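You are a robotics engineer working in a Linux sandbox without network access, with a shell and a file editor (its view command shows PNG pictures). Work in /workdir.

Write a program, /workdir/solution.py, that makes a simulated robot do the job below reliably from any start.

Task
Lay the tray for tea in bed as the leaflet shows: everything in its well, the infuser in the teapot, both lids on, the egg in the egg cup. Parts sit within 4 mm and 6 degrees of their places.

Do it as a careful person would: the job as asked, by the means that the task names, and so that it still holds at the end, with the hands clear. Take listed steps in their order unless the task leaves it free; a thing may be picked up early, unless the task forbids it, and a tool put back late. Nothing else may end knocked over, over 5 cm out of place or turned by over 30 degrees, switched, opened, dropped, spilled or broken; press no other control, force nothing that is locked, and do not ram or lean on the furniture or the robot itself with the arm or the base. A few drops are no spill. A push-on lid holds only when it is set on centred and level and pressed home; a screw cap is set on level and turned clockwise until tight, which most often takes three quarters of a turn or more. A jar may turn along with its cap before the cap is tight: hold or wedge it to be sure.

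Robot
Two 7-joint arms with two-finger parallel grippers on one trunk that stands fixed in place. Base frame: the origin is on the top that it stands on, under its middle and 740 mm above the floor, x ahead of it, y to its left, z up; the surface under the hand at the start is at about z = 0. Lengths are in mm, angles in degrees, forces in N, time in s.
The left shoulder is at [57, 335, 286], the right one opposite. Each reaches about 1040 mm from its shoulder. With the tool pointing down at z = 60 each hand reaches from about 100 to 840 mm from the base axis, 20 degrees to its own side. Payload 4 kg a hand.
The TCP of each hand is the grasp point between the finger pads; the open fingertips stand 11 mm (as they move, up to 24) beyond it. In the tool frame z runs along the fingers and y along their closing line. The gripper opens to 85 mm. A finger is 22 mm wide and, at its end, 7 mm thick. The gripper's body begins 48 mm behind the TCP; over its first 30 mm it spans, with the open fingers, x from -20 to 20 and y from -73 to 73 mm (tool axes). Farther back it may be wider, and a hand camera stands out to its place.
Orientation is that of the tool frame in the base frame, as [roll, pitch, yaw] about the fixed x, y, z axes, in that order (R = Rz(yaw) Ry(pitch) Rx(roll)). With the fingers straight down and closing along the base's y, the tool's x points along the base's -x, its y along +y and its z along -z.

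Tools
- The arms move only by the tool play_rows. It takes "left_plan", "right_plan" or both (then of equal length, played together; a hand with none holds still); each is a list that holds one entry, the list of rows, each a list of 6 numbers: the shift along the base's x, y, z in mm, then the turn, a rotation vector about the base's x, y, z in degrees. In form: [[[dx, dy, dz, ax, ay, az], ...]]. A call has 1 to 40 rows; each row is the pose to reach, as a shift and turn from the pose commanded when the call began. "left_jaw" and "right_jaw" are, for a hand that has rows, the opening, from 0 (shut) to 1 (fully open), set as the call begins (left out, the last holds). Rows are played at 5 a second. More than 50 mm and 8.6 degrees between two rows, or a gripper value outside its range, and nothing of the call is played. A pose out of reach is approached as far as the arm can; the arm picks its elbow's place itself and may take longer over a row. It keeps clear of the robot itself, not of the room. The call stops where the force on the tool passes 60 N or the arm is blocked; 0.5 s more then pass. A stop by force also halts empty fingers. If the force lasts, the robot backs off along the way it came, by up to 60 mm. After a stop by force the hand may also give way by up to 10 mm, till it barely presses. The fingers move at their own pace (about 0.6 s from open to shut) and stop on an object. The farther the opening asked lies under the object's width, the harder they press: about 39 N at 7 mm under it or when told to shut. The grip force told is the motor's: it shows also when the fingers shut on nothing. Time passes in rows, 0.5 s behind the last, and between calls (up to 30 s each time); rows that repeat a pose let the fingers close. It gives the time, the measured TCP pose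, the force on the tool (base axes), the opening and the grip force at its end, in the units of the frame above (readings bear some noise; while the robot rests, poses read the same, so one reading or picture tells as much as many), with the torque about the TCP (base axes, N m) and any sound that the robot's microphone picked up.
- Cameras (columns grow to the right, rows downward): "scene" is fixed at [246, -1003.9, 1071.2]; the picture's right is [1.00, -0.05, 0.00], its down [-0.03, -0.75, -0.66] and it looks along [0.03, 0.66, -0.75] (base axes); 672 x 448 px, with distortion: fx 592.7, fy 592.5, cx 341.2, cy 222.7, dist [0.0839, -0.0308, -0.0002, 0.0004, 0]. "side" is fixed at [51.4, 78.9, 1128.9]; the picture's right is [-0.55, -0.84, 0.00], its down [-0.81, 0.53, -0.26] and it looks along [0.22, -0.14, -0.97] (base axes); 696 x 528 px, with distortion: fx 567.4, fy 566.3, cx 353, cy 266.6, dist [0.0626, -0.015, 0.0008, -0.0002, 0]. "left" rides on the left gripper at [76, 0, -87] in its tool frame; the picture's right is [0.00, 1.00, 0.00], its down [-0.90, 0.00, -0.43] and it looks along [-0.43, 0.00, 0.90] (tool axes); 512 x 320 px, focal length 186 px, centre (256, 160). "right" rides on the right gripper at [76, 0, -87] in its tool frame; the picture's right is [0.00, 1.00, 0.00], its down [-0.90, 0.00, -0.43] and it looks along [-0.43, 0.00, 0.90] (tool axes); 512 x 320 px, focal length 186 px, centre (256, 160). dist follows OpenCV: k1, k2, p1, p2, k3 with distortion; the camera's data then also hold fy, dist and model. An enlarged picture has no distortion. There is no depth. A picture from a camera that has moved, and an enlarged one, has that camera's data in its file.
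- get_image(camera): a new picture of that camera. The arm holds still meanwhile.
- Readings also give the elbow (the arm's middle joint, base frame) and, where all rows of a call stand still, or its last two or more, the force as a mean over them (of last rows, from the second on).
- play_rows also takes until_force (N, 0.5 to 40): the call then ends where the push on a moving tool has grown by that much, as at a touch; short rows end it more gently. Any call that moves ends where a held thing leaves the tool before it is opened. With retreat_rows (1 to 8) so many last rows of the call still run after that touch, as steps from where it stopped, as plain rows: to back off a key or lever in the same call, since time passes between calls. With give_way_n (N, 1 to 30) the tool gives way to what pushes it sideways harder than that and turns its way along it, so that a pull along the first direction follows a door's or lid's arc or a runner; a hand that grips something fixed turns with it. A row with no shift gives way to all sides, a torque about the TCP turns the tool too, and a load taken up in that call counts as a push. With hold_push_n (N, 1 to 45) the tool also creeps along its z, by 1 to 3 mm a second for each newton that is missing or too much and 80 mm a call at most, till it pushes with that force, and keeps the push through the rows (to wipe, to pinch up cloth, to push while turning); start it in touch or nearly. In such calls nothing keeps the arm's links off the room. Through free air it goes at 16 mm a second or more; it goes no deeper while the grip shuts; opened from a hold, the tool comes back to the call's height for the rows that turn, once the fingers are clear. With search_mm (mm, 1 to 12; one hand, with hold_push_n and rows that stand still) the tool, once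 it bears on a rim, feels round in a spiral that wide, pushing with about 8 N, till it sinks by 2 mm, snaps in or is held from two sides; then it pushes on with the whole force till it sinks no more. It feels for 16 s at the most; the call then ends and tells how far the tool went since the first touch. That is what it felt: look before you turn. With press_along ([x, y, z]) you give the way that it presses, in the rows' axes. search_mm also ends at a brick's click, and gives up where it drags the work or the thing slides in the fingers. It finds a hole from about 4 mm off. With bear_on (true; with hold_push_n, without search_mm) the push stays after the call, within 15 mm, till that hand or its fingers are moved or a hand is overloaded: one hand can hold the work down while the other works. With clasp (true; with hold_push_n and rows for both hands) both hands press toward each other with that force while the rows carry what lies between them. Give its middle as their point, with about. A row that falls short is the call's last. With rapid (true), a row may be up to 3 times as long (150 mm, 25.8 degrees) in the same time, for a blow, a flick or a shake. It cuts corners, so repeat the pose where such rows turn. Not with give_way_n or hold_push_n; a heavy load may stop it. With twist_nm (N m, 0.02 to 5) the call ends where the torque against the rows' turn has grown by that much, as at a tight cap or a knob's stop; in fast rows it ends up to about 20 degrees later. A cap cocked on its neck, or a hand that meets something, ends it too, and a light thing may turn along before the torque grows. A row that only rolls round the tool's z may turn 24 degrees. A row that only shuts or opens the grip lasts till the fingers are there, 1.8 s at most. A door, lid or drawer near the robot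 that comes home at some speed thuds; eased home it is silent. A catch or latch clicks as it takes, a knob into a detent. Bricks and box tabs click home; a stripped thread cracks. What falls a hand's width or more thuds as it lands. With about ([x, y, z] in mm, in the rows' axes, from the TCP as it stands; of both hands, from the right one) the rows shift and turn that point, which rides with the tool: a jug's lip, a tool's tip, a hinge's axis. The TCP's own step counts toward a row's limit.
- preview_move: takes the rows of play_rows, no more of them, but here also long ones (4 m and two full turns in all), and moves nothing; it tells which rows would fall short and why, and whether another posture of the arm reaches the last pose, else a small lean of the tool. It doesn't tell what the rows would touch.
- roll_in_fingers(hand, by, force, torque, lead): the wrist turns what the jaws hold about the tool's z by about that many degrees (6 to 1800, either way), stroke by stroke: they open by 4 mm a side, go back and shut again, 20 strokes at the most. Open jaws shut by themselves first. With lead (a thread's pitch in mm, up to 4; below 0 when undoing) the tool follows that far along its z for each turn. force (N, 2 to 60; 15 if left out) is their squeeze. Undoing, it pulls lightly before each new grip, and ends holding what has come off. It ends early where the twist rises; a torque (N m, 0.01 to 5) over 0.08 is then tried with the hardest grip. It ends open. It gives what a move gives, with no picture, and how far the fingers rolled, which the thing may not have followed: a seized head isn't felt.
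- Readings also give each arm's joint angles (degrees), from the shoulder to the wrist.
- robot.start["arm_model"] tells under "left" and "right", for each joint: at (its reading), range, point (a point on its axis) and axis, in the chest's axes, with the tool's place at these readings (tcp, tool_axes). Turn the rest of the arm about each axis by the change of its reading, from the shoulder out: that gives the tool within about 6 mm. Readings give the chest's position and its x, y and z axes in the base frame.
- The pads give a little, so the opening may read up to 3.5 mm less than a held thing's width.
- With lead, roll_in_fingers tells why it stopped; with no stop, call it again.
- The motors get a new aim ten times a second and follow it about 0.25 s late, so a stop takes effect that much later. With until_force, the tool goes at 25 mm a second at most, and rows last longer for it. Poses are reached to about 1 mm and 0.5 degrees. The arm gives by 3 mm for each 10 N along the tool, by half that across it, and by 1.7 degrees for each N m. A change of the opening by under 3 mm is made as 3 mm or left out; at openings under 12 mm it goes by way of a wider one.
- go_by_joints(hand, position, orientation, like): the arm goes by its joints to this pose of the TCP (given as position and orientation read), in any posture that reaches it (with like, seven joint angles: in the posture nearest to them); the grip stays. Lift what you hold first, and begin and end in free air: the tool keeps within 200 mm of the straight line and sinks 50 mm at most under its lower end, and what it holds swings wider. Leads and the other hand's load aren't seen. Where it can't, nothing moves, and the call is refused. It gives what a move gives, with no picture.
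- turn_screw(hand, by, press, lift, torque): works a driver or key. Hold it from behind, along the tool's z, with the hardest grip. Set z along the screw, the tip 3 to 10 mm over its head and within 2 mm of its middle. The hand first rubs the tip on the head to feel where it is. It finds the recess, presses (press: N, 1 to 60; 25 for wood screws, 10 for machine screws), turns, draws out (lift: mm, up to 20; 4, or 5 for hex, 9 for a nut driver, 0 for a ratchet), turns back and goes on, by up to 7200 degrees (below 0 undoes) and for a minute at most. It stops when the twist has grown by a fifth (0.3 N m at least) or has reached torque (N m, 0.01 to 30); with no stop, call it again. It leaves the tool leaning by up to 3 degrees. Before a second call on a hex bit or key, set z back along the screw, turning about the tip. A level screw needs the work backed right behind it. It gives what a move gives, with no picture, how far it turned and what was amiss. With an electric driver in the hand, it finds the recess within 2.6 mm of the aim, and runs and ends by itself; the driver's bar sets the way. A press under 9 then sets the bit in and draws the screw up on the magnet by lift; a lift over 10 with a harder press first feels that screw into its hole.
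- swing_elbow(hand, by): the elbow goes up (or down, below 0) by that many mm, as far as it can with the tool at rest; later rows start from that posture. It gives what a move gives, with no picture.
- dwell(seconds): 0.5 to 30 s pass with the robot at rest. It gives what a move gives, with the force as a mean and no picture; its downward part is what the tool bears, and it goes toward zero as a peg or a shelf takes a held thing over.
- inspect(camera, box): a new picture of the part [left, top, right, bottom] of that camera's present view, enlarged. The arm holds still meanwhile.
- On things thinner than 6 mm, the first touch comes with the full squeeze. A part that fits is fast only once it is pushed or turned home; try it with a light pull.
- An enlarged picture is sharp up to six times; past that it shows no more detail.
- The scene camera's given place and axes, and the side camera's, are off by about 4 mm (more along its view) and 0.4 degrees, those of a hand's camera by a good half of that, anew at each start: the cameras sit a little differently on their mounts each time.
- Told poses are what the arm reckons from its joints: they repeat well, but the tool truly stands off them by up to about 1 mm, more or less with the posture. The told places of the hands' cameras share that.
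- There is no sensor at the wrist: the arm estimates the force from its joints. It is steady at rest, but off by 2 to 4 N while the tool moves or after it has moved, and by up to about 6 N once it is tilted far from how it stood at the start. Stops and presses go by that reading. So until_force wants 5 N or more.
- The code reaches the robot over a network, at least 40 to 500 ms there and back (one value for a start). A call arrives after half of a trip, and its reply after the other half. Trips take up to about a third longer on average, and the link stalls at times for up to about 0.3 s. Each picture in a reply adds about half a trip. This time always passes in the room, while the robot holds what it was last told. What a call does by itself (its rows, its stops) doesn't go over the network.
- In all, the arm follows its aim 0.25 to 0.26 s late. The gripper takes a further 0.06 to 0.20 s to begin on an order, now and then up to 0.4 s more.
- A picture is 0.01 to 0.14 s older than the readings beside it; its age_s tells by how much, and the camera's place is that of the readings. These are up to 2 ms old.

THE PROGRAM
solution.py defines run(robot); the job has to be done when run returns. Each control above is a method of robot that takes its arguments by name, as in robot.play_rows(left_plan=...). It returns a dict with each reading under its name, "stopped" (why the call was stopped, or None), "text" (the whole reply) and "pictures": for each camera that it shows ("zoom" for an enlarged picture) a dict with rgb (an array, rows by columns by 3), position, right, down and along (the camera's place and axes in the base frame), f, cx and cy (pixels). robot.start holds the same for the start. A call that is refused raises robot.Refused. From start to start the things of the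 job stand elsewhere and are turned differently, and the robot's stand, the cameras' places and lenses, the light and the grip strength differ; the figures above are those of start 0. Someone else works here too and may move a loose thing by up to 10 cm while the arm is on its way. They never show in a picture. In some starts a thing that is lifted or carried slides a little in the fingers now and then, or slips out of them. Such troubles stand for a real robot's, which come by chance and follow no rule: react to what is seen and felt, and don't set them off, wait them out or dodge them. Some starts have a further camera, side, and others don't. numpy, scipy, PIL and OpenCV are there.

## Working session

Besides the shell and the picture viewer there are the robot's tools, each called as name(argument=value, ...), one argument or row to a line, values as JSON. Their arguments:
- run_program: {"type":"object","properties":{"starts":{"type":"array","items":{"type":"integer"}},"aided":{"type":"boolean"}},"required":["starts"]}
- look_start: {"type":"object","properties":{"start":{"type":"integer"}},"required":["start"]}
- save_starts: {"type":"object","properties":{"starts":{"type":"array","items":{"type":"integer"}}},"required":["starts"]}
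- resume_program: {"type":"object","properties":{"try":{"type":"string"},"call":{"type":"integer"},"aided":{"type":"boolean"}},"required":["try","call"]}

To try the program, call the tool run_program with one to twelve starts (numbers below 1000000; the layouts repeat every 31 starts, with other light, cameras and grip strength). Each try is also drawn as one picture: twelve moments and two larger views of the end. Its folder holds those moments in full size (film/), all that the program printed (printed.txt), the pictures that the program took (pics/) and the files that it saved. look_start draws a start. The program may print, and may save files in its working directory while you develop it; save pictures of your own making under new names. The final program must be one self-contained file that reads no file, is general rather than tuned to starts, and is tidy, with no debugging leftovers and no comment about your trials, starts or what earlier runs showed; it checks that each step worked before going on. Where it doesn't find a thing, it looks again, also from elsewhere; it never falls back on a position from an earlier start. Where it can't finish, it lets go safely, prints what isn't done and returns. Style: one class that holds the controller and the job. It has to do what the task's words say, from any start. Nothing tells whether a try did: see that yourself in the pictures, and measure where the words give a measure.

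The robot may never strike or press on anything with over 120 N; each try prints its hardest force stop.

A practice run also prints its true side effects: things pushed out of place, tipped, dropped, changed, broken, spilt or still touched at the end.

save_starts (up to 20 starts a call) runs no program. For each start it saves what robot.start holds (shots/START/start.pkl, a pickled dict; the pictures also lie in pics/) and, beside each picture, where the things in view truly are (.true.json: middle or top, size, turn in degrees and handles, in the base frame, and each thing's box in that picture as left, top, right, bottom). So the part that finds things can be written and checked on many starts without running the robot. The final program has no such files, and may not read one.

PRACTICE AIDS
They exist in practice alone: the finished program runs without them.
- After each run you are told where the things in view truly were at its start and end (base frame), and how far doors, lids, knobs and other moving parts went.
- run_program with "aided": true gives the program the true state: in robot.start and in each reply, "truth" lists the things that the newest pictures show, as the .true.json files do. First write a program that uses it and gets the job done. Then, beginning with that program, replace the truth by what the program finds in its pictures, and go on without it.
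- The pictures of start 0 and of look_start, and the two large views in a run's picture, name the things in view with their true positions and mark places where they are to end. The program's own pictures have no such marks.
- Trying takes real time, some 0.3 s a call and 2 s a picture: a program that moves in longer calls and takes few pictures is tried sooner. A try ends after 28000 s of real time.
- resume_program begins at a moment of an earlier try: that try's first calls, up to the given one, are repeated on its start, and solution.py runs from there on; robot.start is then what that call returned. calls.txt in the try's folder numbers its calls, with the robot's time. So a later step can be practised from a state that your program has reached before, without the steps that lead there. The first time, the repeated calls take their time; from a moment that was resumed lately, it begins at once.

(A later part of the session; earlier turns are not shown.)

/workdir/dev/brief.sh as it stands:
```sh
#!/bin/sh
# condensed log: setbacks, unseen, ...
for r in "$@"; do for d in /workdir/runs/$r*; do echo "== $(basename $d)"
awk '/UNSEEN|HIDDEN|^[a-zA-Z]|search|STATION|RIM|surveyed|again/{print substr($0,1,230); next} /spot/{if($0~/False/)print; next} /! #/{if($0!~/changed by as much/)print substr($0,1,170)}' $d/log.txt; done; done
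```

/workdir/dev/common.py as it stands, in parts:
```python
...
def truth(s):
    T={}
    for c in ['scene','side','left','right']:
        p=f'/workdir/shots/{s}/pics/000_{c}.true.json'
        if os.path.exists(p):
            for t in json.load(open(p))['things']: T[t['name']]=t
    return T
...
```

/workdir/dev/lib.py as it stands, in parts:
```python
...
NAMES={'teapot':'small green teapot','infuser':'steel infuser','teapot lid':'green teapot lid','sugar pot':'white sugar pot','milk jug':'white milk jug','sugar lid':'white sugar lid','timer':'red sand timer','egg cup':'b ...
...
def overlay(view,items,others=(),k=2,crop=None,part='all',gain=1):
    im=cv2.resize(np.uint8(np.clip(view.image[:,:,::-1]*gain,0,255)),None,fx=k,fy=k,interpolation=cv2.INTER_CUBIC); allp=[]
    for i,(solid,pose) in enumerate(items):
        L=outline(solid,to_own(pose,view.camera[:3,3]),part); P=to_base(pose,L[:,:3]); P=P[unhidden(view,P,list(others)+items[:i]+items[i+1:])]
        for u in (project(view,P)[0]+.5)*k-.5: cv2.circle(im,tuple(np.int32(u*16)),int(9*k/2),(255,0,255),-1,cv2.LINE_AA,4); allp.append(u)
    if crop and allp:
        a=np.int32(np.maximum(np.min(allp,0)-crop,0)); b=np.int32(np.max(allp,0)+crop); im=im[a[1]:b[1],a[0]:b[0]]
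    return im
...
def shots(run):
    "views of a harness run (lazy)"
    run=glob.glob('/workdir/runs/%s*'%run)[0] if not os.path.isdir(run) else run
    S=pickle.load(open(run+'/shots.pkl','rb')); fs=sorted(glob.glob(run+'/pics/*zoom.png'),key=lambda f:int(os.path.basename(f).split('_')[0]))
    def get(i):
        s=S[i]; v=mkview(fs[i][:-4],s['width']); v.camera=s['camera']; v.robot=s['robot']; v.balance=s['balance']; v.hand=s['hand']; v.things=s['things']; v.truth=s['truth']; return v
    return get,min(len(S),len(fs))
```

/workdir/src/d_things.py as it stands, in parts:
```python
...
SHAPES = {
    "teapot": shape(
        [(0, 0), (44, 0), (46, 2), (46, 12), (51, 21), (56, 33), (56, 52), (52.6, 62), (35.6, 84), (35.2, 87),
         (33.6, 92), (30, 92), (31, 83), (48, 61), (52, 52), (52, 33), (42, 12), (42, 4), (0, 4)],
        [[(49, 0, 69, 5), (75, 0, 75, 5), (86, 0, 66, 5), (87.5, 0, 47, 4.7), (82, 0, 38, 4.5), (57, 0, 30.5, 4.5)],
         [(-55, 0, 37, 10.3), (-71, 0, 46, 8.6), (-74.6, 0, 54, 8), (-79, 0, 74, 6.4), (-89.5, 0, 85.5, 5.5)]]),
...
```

run_program(
  starts=[11,13,20,4,16,25],
  aided=true,
)

```text
start 11: the program ran to its end; ended at 658 s after 374 calls; force stops 0; side effects: none; picture: runs/026_start11/film.png
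truly, at the start (base frame, mm): bamboo bed tray middle [313.0, -65.0, 18.0], turned -90.0 degrees; small green teapot middle [389.0, -326.0, 54.0], turned 12.0 degrees; yellow cup middle [390.0, 250.0, 42.0], turned 180.0 degrees; white milk jug middle [604.0, -369.0, 34.0], turned -64.0 degrees; white sugar pot middle [187.0, -315.0, 33.0], turned -118.0 degrees; blue egg cup middle [199.0, 221.0, 31.0], turned -157.0 degrees; red sand timer middle [302.0, 252.0, 47.0], turned 62.0 degrees; steel infuser middle [127.0, -156.0, 28.0], turned 7.0 degrees; green teapot lid middle [412.0, -497.0, 16.0], turned -89.0 degrees; white sugar lid middle [257.0, 407.0, 16.0], turned 176.0 degrees; boiled egg middle [407.0, 399.0, 19.0], turned 147.0 degrees; tea tray leaflet middle [602.0, -90.0, 133.0], turned -89.0 degrees; white egg board middle [318.0, 240.0, 10.0], turned -90.0 degrees; white china board middle [347.0, -370.0, 4.0], turned 12.0 degrees; succulent middle [670.0, 465.0, 53.0], turned -160.0 degrees
truly, at the end (base frame, mm): bamboo bed tray middle [313.0, -65.0, 18.0], turned -90.0 degrees; small green teapot middle [360.0, -2.0, 52.0], turned -90.0 degrees; yellow cup middle [276.0, -153.0, 40.0], turned -90.0 degrees; white milk jug middle [387.0, -133.0, 40.0], turned -90.0 degrees; white sugar pot middle [375.0, -200.0, 31.0], turned -88.0 degrees; blue egg cup middle [249.0, -35.0, 29.0], turned 97.0 degrees; red sand timer middle [247.0, 50.0, 45.0], turned 31.0 degrees; steel infuser middle [360.0, -3.0, 74.0], turned 38.0 degrees; green teapot lid middle [358.0, -3.0, 110.0], turned -14.0 degrees; white sugar lid middle [375.0, -201.0, 65.0], turned 101.0 degrees; boiled egg middle [247.0, -35.0, 53.0], turned -86.0 degrees; white egg board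 middle [318.0, 240.0, 10.0], turned -90.0 degrees; white china board middle [347.0, -370.0, 4.0], turned 12.0 degrees
[]

start 13: the program ran to its end; ended at 824 s after 421 calls; force stops 0; side effects: none; picture: runs/026_start13/film.png
truly, at the start (base frame, mm): bamboo bed tray middle [313.0, -115.0, 18.0], turned -90.0 degrees; small green teapot middle [389.0, -391.0, 54.0], turned 8.0 degrees; yellow cup middle [390.0, 200.0, 42.0], turned 180.0 degrees; white milk jug middle [515.0, -529.0, 34.0], turned -5.0 degrees; white sugar pot middle [156.0, -407.0, 29.0], turned -169.0 degrees; blue egg cup middle [318.0, 130.0, 31.0], turned 180.0 degrees; red sand timer middle [296.0, 225.0, 47.0], turned 178.0 degrees; steel infuser middle [137.0, -603.0, 28.0], turned -96.0 degrees; green teapot lid middle [243.0, -496.0, 24.0], turned -172.0 degrees; white sugar lid middle [98.0, 160.0, 16.0], turned -67.0 degrees; boiled egg middle [351.0, 347.0, 19.0], turned 6.0 degrees; tea tray leaflet middle [585.0, -74.0, 133.0], turned -87.0 degrees; white egg board middle [318.0, 190.0, 10.0], turned -90.0 degrees; white china board middle [345.0, -432.0, 4.0], turned 8.0 degrees
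truly, at the end (base frame, mm): bamboo bed tray middle [313.0, -115.0, 18.0], turned -90.0 degrees; small green teapot middle [360.0, -52.0, 52.0], turned -90.0 degrees; yellow cup middle [275.0, -204.0, 40.0], turned -90.0 degrees; white milk jug middle [387.0, -183.0, 40.0], turned -90.0 degrees; white sugar pot middle [375.0, -251.0, 31.0], turned -91.0 degrees; blue egg cup middle [246.0, -84.0, 29.0], turned 165.0 degrees; red sand timer middle [248.0, 0.0, 45.0], turned 151.0 degrees; steel infuser middle [359.0, -53.0, 74.0], turned 27.0 degrees; green teapot lid middle [359.0, -53.0, 110.0], turned -112.0 degrees; white sugar lid middle [374.0, -250.0, 65.0], turned -141.0 degrees; boiled egg middle [247.0, -85.0, 53.0], turned 16.0 degrees; white china board middle [345.0, -432.0, 4.0], turned 8.0 degrees; white egg board middle [318.0, 190.0, 10.0], turned -90.0 degrees
[]

start 20: the program ran to its end; ended at 597 s after 325 calls; force stops 0; side effects: none; picture: runs/026_start20/film.png
truly, at the start (base frame, mm): bamboo bed tray middle [334.0, -12.0, 18.0], turned -87.0 degrees; small green teapot middle [395.0, -307.0, 54.0], turned 13.0 degrees; yellow cup middle [390.0, 300.0, 42.0], turned 180.0 degrees; white milk jug middle [348.0, -501.0, 34.0], turned 146.0 degrees; white sugar pot middle [453.0, -458.0, 29.0], turned 103.0 degrees; blue egg cup middle [505.0, 269.0, 23.0], turned -97.0 degrees; red sand timer middle [288.0, 295.0, 47.0], turned 180.0 degrees; steel infuser middle [130.0, -131.0, 28.0], turned -106.0 degrees; green teapot lid middle [195.0, -468.0, 16.0], turned -44.0 degrees; white sugar lid middle [436.0, 420.0, 16.0], turned -140.0 degrees; boiled egg middle [226.0, 453.0, 19.0], turned 149.0 degrees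; tea tray leaflet middle [601.0, 0.0, 133.0], turned -88.0 degrees; white egg board middle [318.0, 290.0, 10.0], turned -90.0 degrees; white china board middle [354.0, -352.0, 4.0], turned 13.0 degrees; succulent middle [670.0, 515.0, 53.0], turned -160.0 degrees
truly, at the end (base frame, mm): bamboo bed tray middle [334.0, -12.0, 18.0], turned -87.0 degrees; small green teapot middle [377.0, 52.0, 52.0], turned -87.0 degrees; yellow cup middle [302.0, -102.0, 40.0], turned -87.0 degrees; white milk jug middle [414.0, -76.0, 40.0], turned -86.0 degrees; white sugar pot middle [404.0, -144.0, 31.0], turned -86.0 degrees; blue egg cup middle [266.0, 15.0, 29.0], turned -142.0 degrees; red sand timer middle [263.0, 99.0, 45.0], turned 152.0 degrees; steel infuser middle [375.0, 53.0, 74.0], turned -73.0 degrees; green teapot lid middle [376.0, 53.0, 110.0], turned 52.0 degrees; white sugar lid middle [404.0, -144.0, 65.0], turned 148.0 degrees; boiled egg middle [268.0, 15.0, 53.0], turned 76.0 degrees; white egg board middle [318.0, 290.0, 10.0], turned -90.0 degrees; white china board middle [354.0, -352.0, 4.0], turned 13.0 degrees
[]

start 4: the program ran to its end; ended at 501 s after 285 calls; force stops 0; side effects: none; picture: runs/026_start4/film.png
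truly, at the start (base frame, mm): bamboo bed tray middle [346.0, -11.0, 18.0], turned -90.0 degrees; small green teapot middle [386.0, -287.0, 54.0], turned 9.0 degrees; yellow cup middle [390.0, 300.0, 42.0], turned 180.0 degrees; white milk jug middle [611.0, -391.0, 34.0], turned -156.0 degrees; white sugar pot middle [374.0, -512.0, 25.0], turned -178.0 degrees; blue egg cup middle [318.0, 230.0, 31.0], turned 180.0 degrees; red sand timer middle [299.0, 310.0, 47.0], turned -113.0 degrees; steel infuser middle [123.0, -128.0, 28.0], turned 159.0 degrees; green teapot lid middle [245.0, -456.0, 21.0], turned -31.0 degrees; white sugar lid middle [238.0, 235.0, 24.0], turned 180.0 degrees; boiled egg middle [292.0, 463.0, 19.0], turned -99.0 degrees; white china board middle [342.0, -328.0, 4.0], turned 9.0 degrees; tea tray leaflet middle [602.0, -23.0, 133.0], turned -90.0 degrees; white egg board middle [318.0, 290.0, 10.0], turned -90.0 degrees
truly, at the end (base frame, mm): bamboo bed tray middle [346.0, -11.0, 18.0], turned -90.0 degrees; small green teapot middle [393.0, 50.0, 52.0], turned -90.0 degrees; yellow cup middle [308.0, -99.0, 40.0], turned -90.0 degrees; white milk jug middle [421.0, -80.0, 40.0], turned -90.0 degrees; white sugar pot middle [408.0, -147.0, 31.0], turned -91.0 degrees; blue egg cup middle [280.0, 19.0, 29.0], turned 150.0 degrees; red sand timer middle [281.0, 103.0, 45.0], turned 150.0 degrees; steel infuser middle [392.0, 50.0, 74.0], turned -155.0 degrees; green teapot lid middle [393.0, 50.0, 110.0], turned 88.0 degrees; white sugar lid middle [409.0, -148.0, 65.0], turned 150.0 degrees; boiled egg middle [281.0, 18.0, 53.0], turned -40.0 degrees; white egg board middle [318.0, 290.0, 10.0], turned -90.0 degrees; white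 china board middle [342.0, -328.0, 4.0], turned 9.0 degrees
[]

start 16: the program ran to its end; ended at 573 s after 335 calls; force stops 0; side effects: none; picture: runs/026_start16/film.png
truly, at the start (base frame, mm): bamboo bed tray middle [313.0, -15.0, 18.0], turned -90.0 degrees; small green teapot middle [389.0, -277.0, 54.0], turned 12.0 degrees; yellow cup middle [412.0, 303.0, 42.0], turned 178.0 degrees; white milk jug middle [248.0, -427.0, 42.0], turned 125.0 degrees; white sugar pot middle [389.0, -474.0, 25.0], turned -107.0 degrees; blue egg cup middle [337.0, 235.0, 31.0], turned 178.0 degrees; red sand timer middle [298.0, 327.0, 47.0], turned 153.0 degrees; steel infuser middle [226.0, -290.0, 36.0], turned -168.0 degrees; green teapot lid middle [127.0, -230.0, 16.0], turned 169.0 degrees; white sugar lid middle [205.0, 284.0, 21.0], turned 67.0 degrees; boiled egg middle [386.0, 439.0, 21.0], turned 178.0 degrees; white egg board middle [340.0, 295.0, 10.0], turned -92.0 degrees; tea tray leaflet middle [598.0, 25.0, 133.0], turned -93.0 degrees; white china board middle [347.0, -320.0, 4.0], turned 12.0 degrees
truly, at the end (base frame, mm): bamboo bed tray middle [313.0, -15.0, 18.0], turned -90.0 degrees; small green teapot middle [359.0, 48.0, 52.0], turned -89.0 degrees; yellow cup middle [276.0, -103.0, 40.0], turned -90.0 degrees; white milk jug middle [387.0, -84.0, 40.0], turned -90.0 degrees; white sugar pot middle [376.0, -151.0, 31.0], turned -89.0 degrees; blue egg cup middle [247.0, 15.0, 29.0], turned 134.0 degrees; red sand timer middle [247.0, 99.0, 45.0], turned 151.0 degrees; steel infuser middle [359.0, 47.0, 74.0], turned -143.0 degrees; green teapot lid middle [359.0, 47.0, 110.0], turned -146.0 degrees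; white sugar lid middle [375.0, -151.0, 65.0], turned 51.0 degrees; boiled egg middle [247.0, 15.0, 53.0], turned 165.0 degrees; white egg board middle [340.0, 295.0, 10.0], turned -92.0 degrees; white china board middle [347.0, -320.0, 4.0], turned 12.0 degrees
[]

start 25: the program ran to its end; ended at 618 s after 294 calls; force stops 0; side effects: none; picture: runs/026_start25/film.png
truly, at the start (base frame, mm): bamboo bed tray middle [313.0, 35.0, 18.0], turned -90.0 degrees; small green teapot middle [392.0, -258.0, 54.0], turned 10.0 degrees; yellow cup middle [390.0, 350.0, 42.0], turned 180.0 degrees; white milk jug middle [619.0, -263.0, 34.0], turned -116.0 degrees; white sugar pot middle [227.0, -268.0, 33.0], turned 104.0 degrees; blue egg cup middle [318.0, 280.0, 31.0], turned 180.0 degrees; red sand timer middle [288.0, 345.0, 47.0], turned 180.0 degrees; steel infuser middle [215.0, -438.0, 33.0], turned -18.0 degrees; green teapot lid middle [332.0, -462.0, 16.0], turned -93.0 degrees; white sugar lid middle [238.0, 285.0, 24.0], turned 180.0 degrees; boiled egg middle [321.0, 500.0, 19.0], turned -1.0 degrees; tea tray leaflet middle [587.0, 37.0, 133.0], turned -91.0 degrees; white egg board middle [318.0, 340.0, 10.0], turned -90.0 degrees; white china board middle [349.0, -300.0, 4.0], turned 10.0 degrees; succulent middle [670.0, 565.0, 53.0], turned -160.0 degrees
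truly, at the end (base frame, mm): bamboo bed tray middle [313.0, 35.0, 18.0], turned -90.0 degrees; small green teapot middle [360.0, 98.0, 52.0], turned -89.0 degrees; yellow cup middle [390.0, 350.0, 42.0], turned 180.0 degrees; white milk jug middle [388.0, -32.0, 40.0], turned -90.0 degrees; white sugar pot middle [376.0, -100.0, 31.0], turned -90.0 degrees; blue egg cup middle [247.0, 65.0, 29.0], turned 135.0 degrees; red sand timer middle [247.0, 150.0, 45.0], turned -176.0 degrees; steel infuser middle [359.0, 97.0, 74.0], turned 100.0 degrees; green teapot lid middle [358.0, 97.0, 110.0], turned -3.0 degrees; white sugar lid middle [375.0, -100.0, 65.0], turned 165.0 degrees; boiled egg middle [246.0, 66.0, 51.0], turned 96.0 degrees; white egg board middle [318.0, 340.0, 10.0], turned -90.0 degrees; tea tray leaflet middle [587.0, 37.0, 133.0], turned -91.0 degrees; white china board middle [349.0, -300.0, 4.0], turned 10.0 degrees
['egg', 'cup']
```

```bash
cd /workdir && dev/brief.sh 026 | uniq -c | cut -c5-220
```

```text
  1 == 026_start11
  1    73 surveyed [736, 532, -668] tray ERR [ 0.2 -0.8 -0. ] yaw 0.1 ttilt 0 leaflet ERR [-0.3  0.4 -0.3] yaw -0.1  egg ERR [ 0.  -1.1  1.4] yaw 0.0 ttilt 98 100 [670.0, 465.0, 53.0]
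  1         p52 infuser HIDDEN s0.88 c0.00 n26 tilt 0.5 off [  0.1   0.3  -1.7 120.2] ERR [-0.5 -0.3 -1.3] yaw -0.0 ttilt 0 
  1   450 #256 p114 pick egg left (0, -105, 0) yaw 0 STATION
  1         p130 egg UNSEEN s0.46 c0.44 n32 tilt 0.1 off [-0.1  0.3 12.9 -0.2] ERR [ 2.6 -3.3 13.2] yaw -0.0 ttilt 23 ?
  1   530 #300 p131 search egg
  1   570 #317 p136 pick egg right (60, 0, 0) yaw 0 RIM
  1 The tray is laid.
  1 end 657.5 cpu 70
  1 TRUE teapot 1.4/0/0, infuser 1.1/-0/0, teapot lid 1.1/0/0, sugar pot 0.0/2/0, milk jug 1.0/0/0, sugar lid 1.1/-0/0, timer 0.0/1/0, egg cup 2.1/-0/0, egg 0.0/-0/0, cup 0.5/0/0
  1 == 026_start13
  1    80 surveyed [740, 484, -716] tray ERR [ 0.3 -0.7 -0. ] yaw -0.0 ttilt 0 leaflet ERR [ 0.2  0.4 -0.1] yaw -0.4  egg ERR [1.3 0.4 1.3] yaw 0.0 ttilt 98 99 [670.0, 415.0, 53.0]
  1         p41 infuser HIDDEN s0.87 c0.00 n26 tilt 1.0 off [  -0.4    0.3   -1.1 -150.3] ERR [-0.6 -0.4 -1.3] yaw 0.0 ttilt 0 
  1   489 #244 p108 pick egg left (0, -105, 0) yaw 0 STATION
  1         p125 egg UNSEEN s0.46 c0.41 n69 tilt 0.2 off [ -0.3   2.3   0.6 -15.1] ERR [-0.4 -3.3  0.1] yaw -0.0 ttilt 15 ?
  1 lay('egg',): the egg isn't where it was
  1   588 #291 p126 search egg
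  1   612 #305 p131 pick egg right (45, 0, 0) yaw 0 RIM
  1   663 #336 p144 pick egg right (75, 0, 0) yaw 0 RIM
  1 Not done, or not seen to be: teapot lid, egg
  1 end 824.2 cpu 76
  1 TRUE teapot 1.4/0/0, infuser 0.5/-0/0, teapot lid 0.5/-0/0, sugar pot 1.0/-1/0, milk jug 1.0/0/0, sugar lid 1.1/0/0, timer 1.0/1/0, egg cup 1.5/-0/0, egg 0.0/0/0, cup 1.1/0/0
  1 == 026_start16
  1    71 surveyed [736, 580, -620] tray ERR [ 0.1 -0.2 -0. ] yaw -0.0 ttilt 0 leaflet ERR [ 0.4 -0.4  0. ] yaw -0.4  egg ERR [-0.1 -0.1  1.6] yaw 0.0 ttilt 76 86 [670.0, 515.0, 53.0]
  1         p41 infuser HIDDEN s0.83 c0.17 n20 tilt 1.7 off [ -0.5  -0.4  -1.3 120.1] ERR [ 0.6  0.6 -0.5] yaw -0.0 ttilt 0 
  1 lay('timer',): it stands otherwise than planned
  1   487 #276 p123 pick egg right (45, 0, 0) yaw 0 RIM
  1 The tray is laid.
  1 end 573.0 cpu 78
  1 TRUE teapot 1.0/1/0, infuser 0.5/0/0, teapot lid 0.5/0/0, sugar pot 1.4/1/0, milk jug 1.4/0/0, sugar lid 1.1/-0/0, timer 1.0/1/0, egg cup 0.5/-0/0, egg 0.0/-0/0, cup 0.5/0/0
  1 == 026_start20
  1    71 surveyed [736, 580, -620] tray ERR [ 0.6 -0.5 -0.1] yaw 0.4 ttilt 0 leaflet ERR [ 0.4 -0.9 -0.1] yaw 0.2 t egg ERR [-0.  -0.9  2.1] yaw 0.0 ttilt 98 101 [670.0, 515.0, 53.0]
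  1 lay('egg',): the left arm fell short
  1         p111 egg UNSEEN s0.42 c0.73 n122 tilt 0.7 off [-11.5  -7.1   5.8  59.8] ERR [-9.   2.6  5.9] yaw -0.0 ttilt 19 ?
  1 lay('egg',): the egg isn't where it was
  1   498 #262 p112 search egg
  1   519 #274 p117 pick egg left (330, 0, 0) yaw 0 RIM
  1         p125 egg HIDDEN s0.76 c0.16 n25 tilt 0.3 off [ 0.9 -0.1  3.1 55. ] ERR [0.5 0.2 1.2] yaw -0.0 ttilt 4 
  1 The tray is laid.
  1 end 596.9 cpu 61
  1 TRUE teapot 0.4/0/0, infuser 1.9/0/0, teapot lid 1.1/-0/0, sugar pot 1.1/1/0, milk jug 1.5/1/0, sugar lid 1.2/-0/0, timer 1.0/-1/0, egg cup 0.9/0/0, egg 1.6/-0/2, cup 0.9/0/0
  1 == 026_start25
  1    80 surveyed [736, 632, -568] tray ERR [ 0.2  0.3 -0. ] yaw 0.0 ttilt 0 leaflet ERR [ 0.4  0.2 -0. ] yaw 0.1 t egg ERR [ 1.7 -0.5  2.5] yaw 0.0 ttilt 98 101 [670.0, 565.0, 53.0]
  1         p41 infuser HIDDEN s0.89 c0.00 n25 tilt 1.0 off [   0.     0.4   -0.3 -150. ] ERR [ 0.4  0.4 -1.4] yaw -0.0 ttilt 0 
  1   443 #222 p97 pick egg left (180, 90, 0) yaw 0 STATION
  1   505 #246 p104 pick egg left (165, 90, 0) yaw 0 STATION
  1         p120 egg UNSEEN s0.38 c0.58 n68 tilt 0.6 off [ -0.6  -1.9  13.6 -14.5] ERR [ 3.2 -4.3 14. ] yaw 0.0 ttilt 30 ?
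  1   613 #293 p121 search egg
  1 lay('egg',): the right arm has no clear way back
  1   613 #293 p121 search egg
  1 lay('egg',): the right arm has no clear way back
  1   613 #293 p121 search egg
  1 lay('egg',): the right arm has no clear way back
  1   613 #293 p121 search egg
  1 lay('egg',): the right arm has no clear way back
  1   613 #293 p121 search egg
  1 lay('egg',): the right arm has no clear way back
  1   613 #293 p121 search egg
  1 lay('egg',): the right arm has no clear way back
  1   613 #293 p121 search egg
  1 lay('egg',): the right arm has no clear way back
  1   613 #293 p121 search egg
  1 lay('egg',): the right arm has no clear way back
  1   613 #293 p121 search egg
  1 lay('egg',): the right arm has no clear way back
 12 lay('cup',): the right arm has no clear way back
  1 review(): the right arm has no clear way back
  1   618 #294 p121 search egg
  1 lay('egg',): the right arm has no clear way back
  1   618 #294 p121 search egg
  1 lay('egg',): the right arm has no clear way back
  1   618 #294 p121 search egg
  1 lay('egg',): the right arm has no clear way back
  1   618 #294 p121 search egg
  1 lay('egg',): the right arm has no clear way back
  1   618 #294 p121 search egg
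  1 lay('egg',): the right arm has no clear way back
  1   618 #294 p121 search egg
  1 lay('egg',): the right arm has no clear way back
  1   618 #294 p121 search egg
  1 lay('egg',): the right arm has no clear way back
  1   618 #294 p121 search egg
  1 lay('egg',): the right arm has no clear way back
  1   618 #294 p121 search egg
  1 lay('egg',): the right arm has no clear way back
  1   618 #294 p121 search egg
  1 lay('egg',): the right arm has no clear way back
  1   618 #294 p121 search egg
  1 lay('egg',): the right arm has no clear way back
  1   618 #294 p121 search egg
  1 lay('egg',): the right arm has no clear way back
 12 lay('cup',): the right arm has no clear way back
  1 review(): the right arm has no clear way back
  1   618 #294 p121 search egg
  1 lay('egg',): the right arm has no clear way back
  1   618 #294 p121 search egg
  1 lay('egg',): the right arm has no clear way back
  1   618 #294 p121 search egg
  1 lay('egg',): the right arm has no clear way back
  1   618 #294 p121 search egg
  1 lay('egg',): the right arm has no clear way back
  1   618 #294 p121 search egg
  1 lay('egg',): the right arm has no clear way back
  1   618 #294 p121 search egg
  1 lay('egg',): the right arm has no clear way back
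  1   618 #294 p121 search egg
  1 lay('egg',): the right arm has no clear way back
  1   618 #294 p121 search egg
  1 lay('egg',): the right arm has no clear way back
  1   618 #294 p121 search egg
  1 lay('egg',): the right arm has no clear way back
  1   618 #294 p121 search egg
  1 lay('egg',): the right arm has no clear way back
  1   618 #294 p121 search egg
  1 lay('egg',): the right arm has no clear way back
  1   618 #294 p121 search egg
  1 lay('egg',): the right arm has no clear way back
 12 lay('cup',): the right arm has no clear way back
  1 review(): the right arm has no clear way back
  1 park('right',): the right arm has no clear way back
  1 Not done, or not seen to be: egg, cup
  1 end 618.0 cpu 119
  1 TRUE teapot 1.4/1/0, infuser 0.5/-0/0, teapot lid 1.1/0/0, sugar pot 1.0/0/0, milk jug 1.0/0/0, sugar lid 0.5/-0/0, timer 0.0/34/0 BAD, egg cup 0.5/-0/0, egg 2.4/-0/30 BAD, cup 419.0/-90/0 BAD
  1 == 026_start4
  1    73 surveyed [736, 584, -616] tray ERR [-0.1 -0.9 -0.1] yaw -0.3 ttilt 0 leaflet ERR [-0.2 -1.4 -0.3] yaw 0.0 t egg ERR [-0.6 -0.7  2.3] yaw 0.0 ttilt 98 95 [670.0, 515.0, 53.0]
  1         p41 infuser HIDDEN s0.00 c0.00 n0 tilt 1.1 off [  1.   -0.2  -1.7 134.5] ERR [-0.8 -1.1 -1.2] yaw 0.0 ttilt 0 
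  1 The tray is laid.
  1 end 500.6 cpu 56
  1 TRUE teapot 1.4/0/0, infuser 1.1/0/0, teapot lid 1.5/-0/0, sugar pot 1.0/-1/0, milk jug 1.0/0/0, sugar lid 2.3/-0/0, timer 1.4/0/0, egg cup 0.5/-0/0, egg 1.4/0/0, cup 0.5/0/0
```

```bash
cd /workdir && grep -n "timer" runs/026_start25/log.txt | cut -c1-200; echo; awk '/lay egg$/{f=1} f' runs/026_start25/log.txt | head -60 | cut -c1-200
```

```text
8:        p13 timer ok s0.59 c0.79 n236 tilt 0.8 [288.1 345.3   9.4] ERR [0.6 0.4 1.4] yaw -19.5 ttilt 0 
104:  344 #167 p75 lay timer
105:  354 #171 p75 pick timer left (330, -10, 0) yaw 120
106:        p76 timer ok s0.63 c0.73 n179 tilt 0.1 [288.9 345.3   8. ] ERR [0.9 0.3 0. ] yaw -22.8 ttilt 0 
107:        p77 timer ok s0.64 c0.66 n181 tilt 0.2 [288.8 345.6   8.3] ERR [0.7 0.5 0.3] yaw -26.6 ttilt 0 
108:        p78 timer ok s0.65 c0.53 n176 tilt 0.2 [288.7 345.5   8.3] ERR [0.7 0.4 0.3] yaw -29.1 ttilt 0 
112:        p80 timer ok s0.58 c0.34 n155 tilt 0.5 off [  0.7  -0.6  49.4 114.9] ERR [0.6 0.7 0.5] yaw -34.2 ttilt 0 
113:        p82 timer ok s0.62 c0.24 n154 tilt 0.2 off [ -0.6   0.1  13.9 120.1] ERR [0.5 0.2 0.9] yaw -34.2 ttilt 0 
115:        p83 timer ok s0.63 c0.22 n138 tilt 0.3 off [ -0.1  -0.    0.3 120.2] ERR [1.1 0.4 0.6] yaw -34.1 ttilt 0 
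117:        p84 timer ok s0.62 c0.52 n160 tilt 0.1 off [  0.3   0.1   0.6 120.8] ERR [1.  0.  0.9] yaw -33.5 ttilt 0 
501:TRUE teapot 1.4/1/0, infuser 0.5/-0/0, teapot lid 1.1/0/0, sugar pot 1.0/0/0, milk jug 1.0/0/0, sugar lid 0.5/-0/0, timer 0.0/34/0 BAD, egg cup 0.5/-0/0, egg 2.4/-0/30 BAD, cup 419.0/-90/0 BAD

  412 #211 p95 lay egg
  412 #211 p95 study egg
        p95 egg ok s0.80 c0.82 n70 tilt 100.8 [331.8 475.2  23.5] ERR [ 1.5  0.1 -0.5] yaw 0.0 ttilt 98 ?
        p96 egg ok s0.74 c0.70 n144 tilt 97.2 [332.2 475.7  22.7] ERR [0.9 0.4 0.3] yaw 0.0 ttilt 98 
  443 #222 p97 pick egg left (180, 90, 0) yaw 0 STATION
        p98 egg ok s0.84 c0.80 n68 tilt 97.2 [332.4 475.4  22.2] ERR [ 1.2  0.2 -0.2] yaw 0.0 ttilt 98 
        p99 egg ok s0.86 c0.71 n72 tilt 97.1 [332.1 475.4  22.7] ERR [1.  0.2 0.3] yaw 0.0 ttilt 98 
        p100 egg ok s0.79 c0.68 n71 tilt 97.1 [332.3 475.3  23. ] ERR [1.1 0.1 0.7] yaw 0.0 ttilt 98 
      jaw left 35 41.6 24.6 lean 7
  456 #230 p101 carry 
  460 #231 p101 lower 
      ! #232 stopped in row 22 (left hand): the force on the tool changed by as much as was asked; the  
  465 #232 p101 release 
        p101 egg ok s0.76 c0.62 n68 tilt 97.2 [292.6 270.   29.5] ERR [-0.8  0.4 -0.9] yaw 0.0 ttilt 98 ?
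  469 #235 p102 lay egg
  469 #235 p102 study egg
        p102 egg ok s0.77 c0.86 n75 tilt 97.2 [293.4 269.7  29.2] ERR [ 0.   0.3 -1.2] yaw -0.0 ttilt 98 ?
        p103 egg ok s0.59 c0.76 n145 tilt 98.5 [292.8 268.2  31.6] ERR [-1.1 -0.2  0.6] yaw -0.0 ttilt 98 
  505 #246 p104 pick egg left (165, 90, 0) yaw 0 STATION
        p105 egg ok s0.73 c0.61 n71 tilt 98.4 [292.8 269.4  29.9] ERR [-0.6 -0.1 -1.1] yaw -0.0 ttilt 98 
        p106 egg ok s0.77 c0.48 n71 tilt 98.4 [293.  269.7  31.1] ERR [-0.6  0.4  0.1] yaw -0.0 ttilt 98 
        p107 egg ok s0.81 c0.35 n72 tilt 98.3 [293.1 269.9  31.5] ERR [-0.4  0.6  0.6] yaw -0.0 ttilt 98 
      jaw left 35 40.3 18.2 lean 17
  518 #254 p108 carry 
  524 #256 p108 lower 
      ! #257 stopped in row 14 (left hand): the force on the tool changed by as much as was asked; the  
  528 #257 p108 release 
        p108 egg ok s0.68 c0.79 n70 tilt 98.4 [344.7 295.2  30.1] ERR [ 0.6  0.8 -0.9] yaw 0.0 ttilt 98 ?
  532 #260 p109 lay egg
  532 #260 p109 study egg
        p109 egg ok s0.76 c0.87 n76 tilt 98.3 [345.6 294.6  29.3] ERR [ 1.4  0.2 -1.6] yaw 0.0 ttilt 98 ?
        p110 egg ok s0.59 c0.78 n144 tilt 97.4 [343.9 294.6  30.9] ERR [ 0.  -0.5  0.4] yaw -0.0 ttilt 98 
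  578 #273 p111 pick egg right (0, -55, 0) yaw 345
        p112 egg ok s0.70 c0.70 n59 tilt 97.5 [345.6 294.8  29.3] ERR [ 1.4  0.2 -1.2] yaw -0.0 ttilt 98 
        p113 egg ok s0.70 c0.77 n62 tilt 97.5 [345.7 294.5  30. ] ERR [ 1.4  0.2 -0.5] yaw -0.0 ttilt 98 
        p114 egg ok s0.71 c0.70 n63 tilt 97.5 [345.8 294.7  30.2] ERR [ 1.6  0.3 -0.3] yaw -0.0 ttilt 98 
      jaw right 35 41.6 24.6 lean 43
  590 #281 p115 carry 
  601 #283 p115 put 
        p116 egg ok s0.73 c0.22 n38 tilt 0.2 off [  0.8  -2.1  94.7 -15.1] ERR [ 1.6 -0.7 -1. ] yaw -0.0 ttilt 4 
        p116 egg cup ok s0.74 c0.57 n163 tilt 0.4 off [-0.5  0.5 -0.9 44.7] ERR [ 1.6 -0.9 -1.7] yaw -0.0 ttilt 0 
        p118 egg ok s0.69 c0.12 n47 tilt 0.2 off [  0.3   2.2  30.5 -15.3] ERR [ 0.4  1.7 -1.7] yaw -0.0 ttilt 4 
        p118 egg cup ok s0.62 c0.30 n193 tilt 0.6 off [-1.9  0.1 -0.5 44.4] ERR [ 1.6 -0.8 -2.1] yaw -0.0 ttilt 0 
      ! #289 stopped in row 12 (right hand): the force on the tool changed by as much as was asked; the 
        p119 egg ok s0.75 c0.18 n31 tilt 0.6 off [ -0.6  -1.9  13.6 -14.5] ERR [ 1.2 -0.3 -2. ] yaw 0.0 ttilt 4 
  610 #290 p120 release 
        p120 egg UNSEEN s0.38 c0.58 n68 tilt 0.6 off [ -0.6  -1.9  13.6 -14.5] ERR [ 3.2 -4.3 14. ] yaw 0.0 ttilt 30 ?
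  613 #293 p121 lay egg
  613 #293 p121 search egg
lay('egg',): the right arm has no clear way back
      angles [ 21.2 -16.9  13.9 102.8   3.8  93.6  -7.3] [-16.8  65.3 -73.  136.2 136.8  11.6 120.6]
  613 #293 p121 recover 
  613 #293 p121 lay egg
  613 #293 p121 search egg
lay('egg',): the right arm has no clear way back
      angles [ 21.2 -16.9  13.9 102.8   3.8  93.6  -7.3] [-16.8  65.3 -73.  136.2 136.8  11.6 120.6]
  613 #293 p121 recover 
  613 #293 p121 lay egg
  613 #293 p121 search egg
lay('egg',): the right arm has no clear way back
```

```bash
cd /workdir && awk '/lay egg$/{f=1} f' runs/026_start13/log.txt | cut -c1-170 | tail -75
```

```text
        p130 egg ok s0.61 c0.43 n94 tilt 13.5 off [  0.2   4.8  -1.5 -13.4] ERR [-0.5 -0.9 -0.9] yaw 0.0 ttilt 15 
  612 #305 p131 pick egg right (45, 0, 0) yaw 0 RIM
        p132 egg ok s0.82 c0.66 n53 tilt 13.6 off [  0.7   5.8   1.2 -12.2] ERR [ 0.3 -0.3  2. ] yaw -0.0 ttilt 15 
        p133 egg ok s0.77 c0.69 n56 tilt 13.6 off [  0.8   5.9   0.6 -11.1] ERR [ 0.4 -0.   1.3] yaw -0.0 ttilt 15 
        p134 egg ok s0.64 c0.47 n56 tilt 13.6 off [  0.9   5.9   0.3 -11.1] ERR [0.5 0.  1.1] yaw -0.0 ttilt 15 
      jaw right 35 41.3 13.7 lean 0
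  624 #313 p135 carry 
  626 #314 p135 put 
        p136 egg ok s0.69 c0.40 n51 tilt 0.4 off [ -1.1  -1.2  57.1 -11.9] ERR [-0.7 -0.6 -0.5] yaw -0.0 ttilt 4 
        p136 egg cup ok s0.55 c0.58 n146 tilt 1.0 off [-0.7 -1.  -0.2 74.6] ERR [-0.1 -0.5 -0.9] yaw -0.0 ttilt 0 
        p138 egg ok s0.66 c0.33 n51 tilt 0.1 off [ -0.4   0.8  31.1 -11.6] ERR [-0.9 -0.1 -0.3] yaw 0.0 ttilt 3 
        p138 egg cup ok s0.64 c0.43 n116 tilt 0.7 off [-0.5 -0.6  0.1 74.6] ERR [-0.1 -0.3 -0.7] yaw -0.0 ttilt 0 
      ! #320 stopped in row 16 (right hand): the force on the tool changed by as much as was asked; the 
        p139 egg ok s0.74 c0.25 n34 tilt 0.1 off [ -0.3  -0.5   3.2 -11.6] ERR [ 0.4 -0.1  1.1] yaw -0.0 ttilt 7 
  634 #321 p140 release 
        p140 egg ok s0.86 c0.64 n51 tilt 0.1 off [ -1.3   1.9   1.  -11.5] ERR [-0.1 -1.   0.8] yaw 0.0 ttilt 3 ?
  639 #324 p141 lay egg
  639 #324 p141 study egg
        p141 egg ok s0.58 c0.51 n42 tilt 0.1 off [ -3.9   3.2   1.3 -11.5] ERR [-2.9 -0.3  1.1] yaw 0.0 ttilt 3 ?
        p142 egg ok s0.50 c0.47 n86 tilt 1.9 off [ -1.9   2.5  -0.8 -11.5] ERR [-0.8 -0.5 -1. ] yaw -0.0 ttilt 3 ?
        p143 egg ok s0.56 c0.49 n131 tilt 1.3 off [ -1.7   2.4  -0.7 -11.5] ERR [-0.6 -0.6 -0.9] yaw -0.0 ttilt 3 
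  663 #336 p144 pick egg right (75, 0, 0) yaw 0 RIM
        p145 egg ok s0.86 c0.55 n48 tilt 1.3 off [ -1.7   2.9   1.7 -11.4] ERR [-0.8 -0.1  1.5] yaw -0.0 ttilt 3 
        p146 egg ok s0.80 c0.56 n49 tilt 1.3 off [ -2.    3.    1.8 -11.3] ERR [-1.  -0.1  1.5] yaw 0.0 ttilt 3 
        p147 egg ok s0.74 c0.31 n48 tilt 1.3 off [ -2.1   3.5   1.1 -11.3] ERR [-1.2  0.4  0.8] yaw -0.0 ttilt 3 
      jaw right 35 40.6 13.5 lean 1
  674 #344 p148 carry 
  676 #345 p148 put 
        p149 egg ok s0.64 c0.36 n53 tilt 0.3 off [ -0.4  -1.1  58.  -11.4] ERR [-0.7 -0.5 -0.2] yaw -0.0 ttilt 2 
        p149 egg cup ok s0.59 c0.62 n147 tilt 0.6 off [-1.8 -1.   0.2 74.7] ERR [-0.6 -0.2 -0.3] yaw -0.0 ttilt 0 
        p151 egg ok s0.68 c0.33 n53 tilt 0.4 off [  0.1  -0.2  31.1 -11.3] ERR [-1.1  0.3  0.3] yaw 0.0 ttilt 2 
        p151 egg cup ok s0.60 c0.57 n129 tilt 0.6 off [-2.5 -0.8  0.5 74.7] ERR [-0.6 -0.1  0. ] yaw -0.0 ttilt 0 
      ! #351 stopped in row 17 (right hand): the force on the tool changed by as much as was asked; the 
        p152 egg ok s0.72 c0.11 n31 tilt 0.3 off [  0.5  -0.4  -1.1 -11.3] ERR [-0.7 -0.  -0.6] yaw -0.0 ttilt 1 
  685 #352 p153 release 
        p153 egg ok s0.81 c0.54 n45 tilt 0.3 off [  0.5   0.9   0.9 -11.2] ERR [-0.9  1.2  1.4] yaw -0.0 ttilt 0 ?
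  689 #355 p154 lay egg
  689 #355 p154 study egg
        p154 egg ok s0.57 c0.52 n44 tilt 0.3 off [ -1.4   0.7  -0.1 -11.2] ERR [-2.7  0.7  0.4] yaw -0.0 ttilt 0 ?
        p155 egg ok s0.52 c0.54 n82 tilt 2.4 off [  0.5  -0.4  -1.5 -11.2] ERR [-0.7 -0.1 -1. ] yaw -0.0 ttilt 0 ?
        p156 egg ok s0.56 c0.53 n129 tilt 2.3 off [  0.5  -0.4  -1.4 -11.5] ERR [-0.7 -0.1 -0.9] yaw -0.0 ttilt 0 
  707 #365 p157 lay cup
  721 #369 p157 pick cup left (90, 0, -40.2) yaw 0
        p158 cup ok s0.67 c0.61 n276 tilt 0.3 [391.1 214.5   8.3] ERR [ 1.  -0.1  0.2] yaw -0.4 ttilt 0 
        p159 cup ok s0.64 c0.61 n254 tilt 0.3 [391.  214.2   8.4] ERR [ 0.9 -0.5  0.3] yaw -0.3 ttilt 0 
        p160 cup ok s0.64 c0.59 n226 tilt 0.4 [391.2 214.    8.3] ERR [ 0.9 -0.7  0.2] yaw -0.4 ttilt 0 
      jaw left 0 5.9 23.5 lean 0
  733 #377 p161 carry 
  738 #378 p161 put 
        p162 cup ok s0.62 c0.45 n198 tilt 0.4 off [ -0.6   0.8 113.9   0.6] ERR [ 1.3 -0.2  0.2] yaw -0.6 ttilt 0 
        p164 cup ok s0.65 c0.52 n198 tilt 0.3 off [ 0.6  0.6 13.3  0.7] ERR [1.5 0.5 0.3] yaw -0.3 ttilt 0 
      ! #384 stopped in row 9 (left hand): the force on the tool changed by as much as was asked; the c 
        p165 cup ok s0.63 c0.53 n183 tilt 0.1 off [ 0.2 -1.1  1.  -0.1] ERR [ 0.9 -0.1  0.6] yaw -0.3 ttilt 0 
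  747 #385 p166 release 
        p166 cup ok s0.70 c0.48 n274 tilt 0.1 off [-0.2 -0.8  1.   0. ] ERR [1.4 0.2 0.6] yaw -0.1 ttilt 0 
  752 #388 p167 review 
  769 #396 p170 lay teapot lid
  769 #396 p170 study teapot lid
        p170 teapot lid ok s0.46 c0.93 n165 tilt 0.3 off [  1.9  -1.5   1.6 150.4] ERR [-1.   0.2  0.3] yaw -0.0 ttilt 0 
  775 #398 p171 lay egg
  775 #398 p171 study egg
        p171 egg ok s0.59 c0.52 n43 tilt 2.2 off [ -1.8   0.5   0.3 -11.3] ERR [-2.8  0.8  0.9] yaw 0.0 ttilt 0 ?
        p172 egg ok s0.57 c0.55 n84 tilt 2.2 off [  0.6  -1.2  -1.6 -11. ] ERR [-0.  -0.4 -1.1] yaw 0.0 ttilt 0 
  783 #402 p173 review 
  793 #408 p176 lay teapot lid
  793 #408 p176 study teapot lid
        p176 teapot lid ok s0.47 c0.93 n165 tilt 0.4 off [  2.1  -1.7   1.5 150.4] ERR [-1.3  0.3  0.2] yaw -0.0 ttilt 0 
  800 #410 p177 lay egg
  800 #410 p177 study egg
        p177 egg ok s0.59 c0.48 n43 tilt 2.2 off [ -1.8   0.7   0.1 -10.9] ERR [-2.7  1.   0.7] yaw 0.0 ttilt 0 ?
        p178 egg ok s0.57 c0.53 n89 tilt 1.0 off [  0.1  -0.6  -1.7 -10.9] ERR [-0.7  0.1 -1.2] yaw -0.0 ttilt 0 
  808 #414 p179 review 
Not done, or not seen to be: teapot lid, egg
end 824.2 cpu 76
TRUE teapot 1.4/0/0, infuser 0.5/-0/0, teapot lid 0.5/-0/0, sugar pot 1.0/-1/0, milk jug 1.0/0/0, sugar lid 1.1/0/0, timer 1.0/1/0, egg cup 1.5/-0/0, egg 0.0/0/0, cup 1.1
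```

```bash
cd /workdir && cat > /tmp/t2.py <<'E'
exec(open('/workdir/dev/lib.py').read())
get,N=shots('026_start25'); ims=[]
for i in (76,77,78,82,84):
    v=get(i+0); nxt=get(i+1); P=nxt.things['timer'] if i in(76,77,84) else v.things['timer']
    a=overlay(v,[(SHAPES['timer'],P)],k=2,crop=30,gain=1.2); 
    v2=get(i); b=overlay(v2,[(SHAPES['timer'],P)],k=2,crop=30,gain=1.2,part='body')
    h=330; ims.append(np.vstack([cv2.resize(x,(260,h)) for x in (a,b)]))
cv2.imwrite('/tmp/o.png',np.hstack(ims))
E
python /tmp/t2.py
```

```text
(no output)
```

View /tmp/o.png

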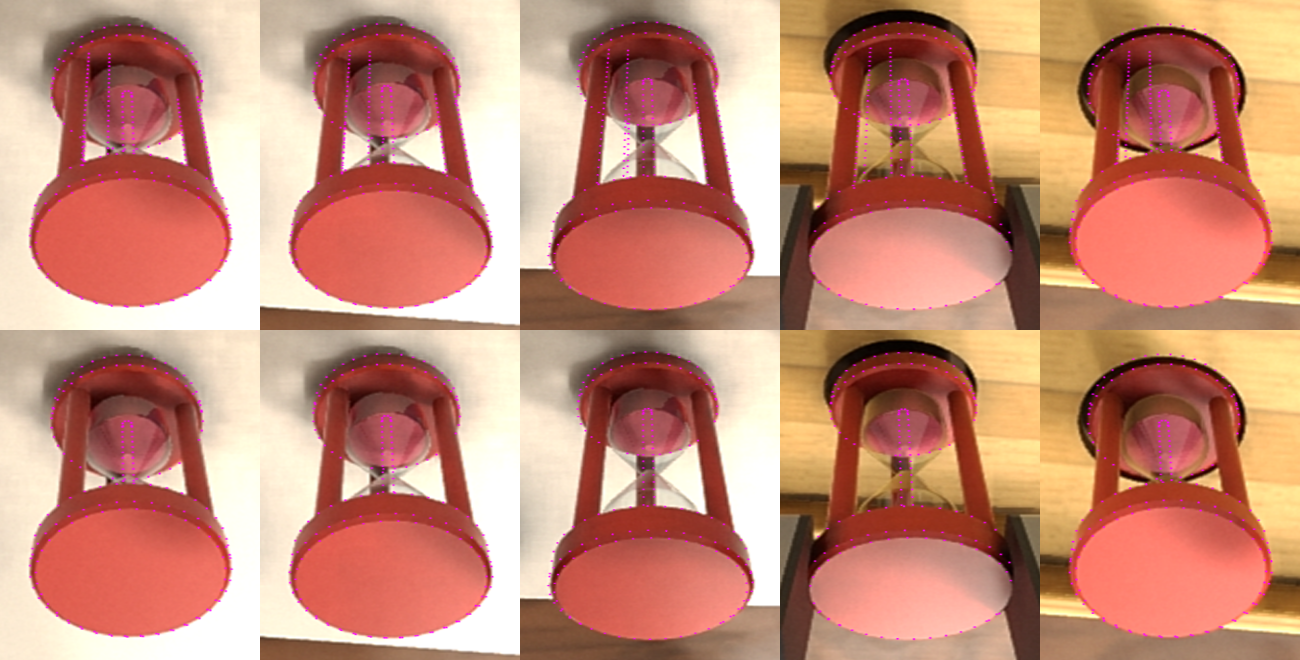

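```bash
cd /workdir && cat > /tmp/t3.py <<'E'
exec(open('/workdir/dev/lib.py').read())
import re
name='timer'; solid=SHAPES[name]; data=[]
for run in sorted(glob.glob('/workdir/runs/02[2-6]_*')):
    if not os.path.exists(run+'/shots.pkl'): continue
    get,N=shots(run)
    for l in open(run+'/log.txt'):
        m=re.match(r'\s+p(\d+) timer ok.*ERR.*yaw (\S+) ttilt (\d+)',l)
        if not m or int(m[3])>20: continue
        i=int(m[1])
        if i+1>=N: continue
        v=get(i); t=v.truth.get(NAMES[name]); 
        if v.f<400: continue
        P=v.things[name]
        data.append((os.path.basename(run),i,v,P,t['yaw'],float(m[2])))
pickle.dump(data,open('/tmp/timer.pkl','wb')); print(len(data))
print(sorted([round(d[5]) for d in data]))
E
python /tmp/t3.py; grep -h "timer ok" runs/02[2-6]*/log.txt | awk '$1 ~ /p1[0-4]$/' | cut -c1-130
```

```text
99
[-34, -34, -34, -29, -27, -23, -4, -3, -3, -2, -2, -2, -2, -2, -2, -2, -2, -2, -2, -2, -2, -2, -1, -1, -1, -1, -1, -1, -1, -1, -1, -1, -1, -1, -1, -1, -1, -1, -1, -1, -1, -1, -1, -1, -1, -1, -1, 0, 0, 0, 0, 0, 0, 0, 0, 0, 0, 0, 0, 0, 0, 0, 0, 0, 0, 0, 0, 0, 0, 0, 0, 0, 0, 0, 0, 1, 1, 1, 1, 1, 1, 1, 1, 1, 1, 1, 1, 1, 1, 1, 1, 1, 2, 2, 2, 2, 2, 3, 4]
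        p13 timer ok s0.59 c0.82 n226 tilt 0.4 [290.9 324.1   8.1] ERR [ 1.1 -1.1  0.1] yaw 0.2 ttilt 0 
        p13 timer ok s0.54 c0.74 n502 tilt 0.1 [287.5 195.    9. ] ERR [-0.4 -0.1  1. ] yaw -0.6 ttilt 0 
        p13 timer ok s0.50 c0.80 n492 tilt 0.2 [296.9 225.    7.5] ERR [ 1.  -0.1 -0.5] yaw -6.7 ttilt 0 
        p13 timer ok s0.56 c0.68 n485 tilt 0.1 [237.9 145.    9.4] ERR [ 0.  -0.   1.4] yaw 0.7 ttilt 0 
        p13 timer ok s0.59 c0.78 n445 tilt 0.1 [302.2 251.2   8.8] ERR [ 0.3 -0.8  0.8] yaw -1.4 ttilt 0 
        p13 timer ok s0.56 c0.74 n503 tilt 0.1 [287.7 195.1   8.7] ERR [-0.3  0.   0.7] yaw -1.8 ttilt 0 
        p13 timer ok s0.48 c0.81 n491 tilt 0.3 [297.  224.9   7.3] ERR [ 1.2 -0.2 -0.7] yaw 0.2 ttilt 0 
        p13 timer ok s0.57 c0.77 n347 tilt 0.3 [288.7 295.2   8.7] ERR [0.5 0.1 0.7] yaw -0.5 ttilt 0 
        p13 timer ok s0.58 c0.75 n345 tilt 0.4 [289.  294.4   8.6] ERR [ 1.2 -0.5  0.6] yaw -0.7 ttilt 0 
        p13 timer ok s0.59 c0.75 n344 tilt 0.1 [289.3 295.2   7.8] ERR [ 1.2  0.3 -0.2] yaw -1.5 ttilt 0 
        p13 timer ok s0.61 c0.82 n253 tilt 0.5 [273.3 337.9  10.4] ERR [-0.5  0.6  2.4] yaw 1.6 ttilt 0 
        p13 timer ok s0.58 c0.79 n494 tilt 0.2 [296.9 222.5   8.7] ERR [-0.   0.5  0.7] yaw -4.9 ttilt 0 
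        p13 timer ok s0.59 c0.78 n447 tilt 0.0 [302.5 251.4   8.8] ERR [ 0.5 -0.6  0.8] yaw -1.7 ttilt 0 
        p13 timer ok s0.49 c0.79 n492 tilt 0.1 [297.2 225.1   7.5] ERR [ 1.3  0.  -0.5] yaw -0.6 ttilt 0 
        p13 timer ok s0.62 c0.86 n232 tilt 0.4 [297.7 326.8   9.1] ERR [-0.  -0.2  1.1] yaw -26.8 ttilt 0 
        p13 timer ok s0.56 c0.75 n347 tilt 0.2 [288.5 295.1   9.1] ERR [0.4 0.1 1.1] yaw -0.8 ttilt 0 
        p13 timer ok s0.59 c0.79 n236 tilt 0.8 [288.1 345.3   9.4] ERR [0.6 0.4 1.4] yaw -19.5 ttilt 0 
        p13 timer ok s0.55 c0.87 n247 tilt 0.1 [299.5 309.7   8.4] ERR [ 0.5 -0.4  0.4] yaw -0.5 ttilt 0 
```

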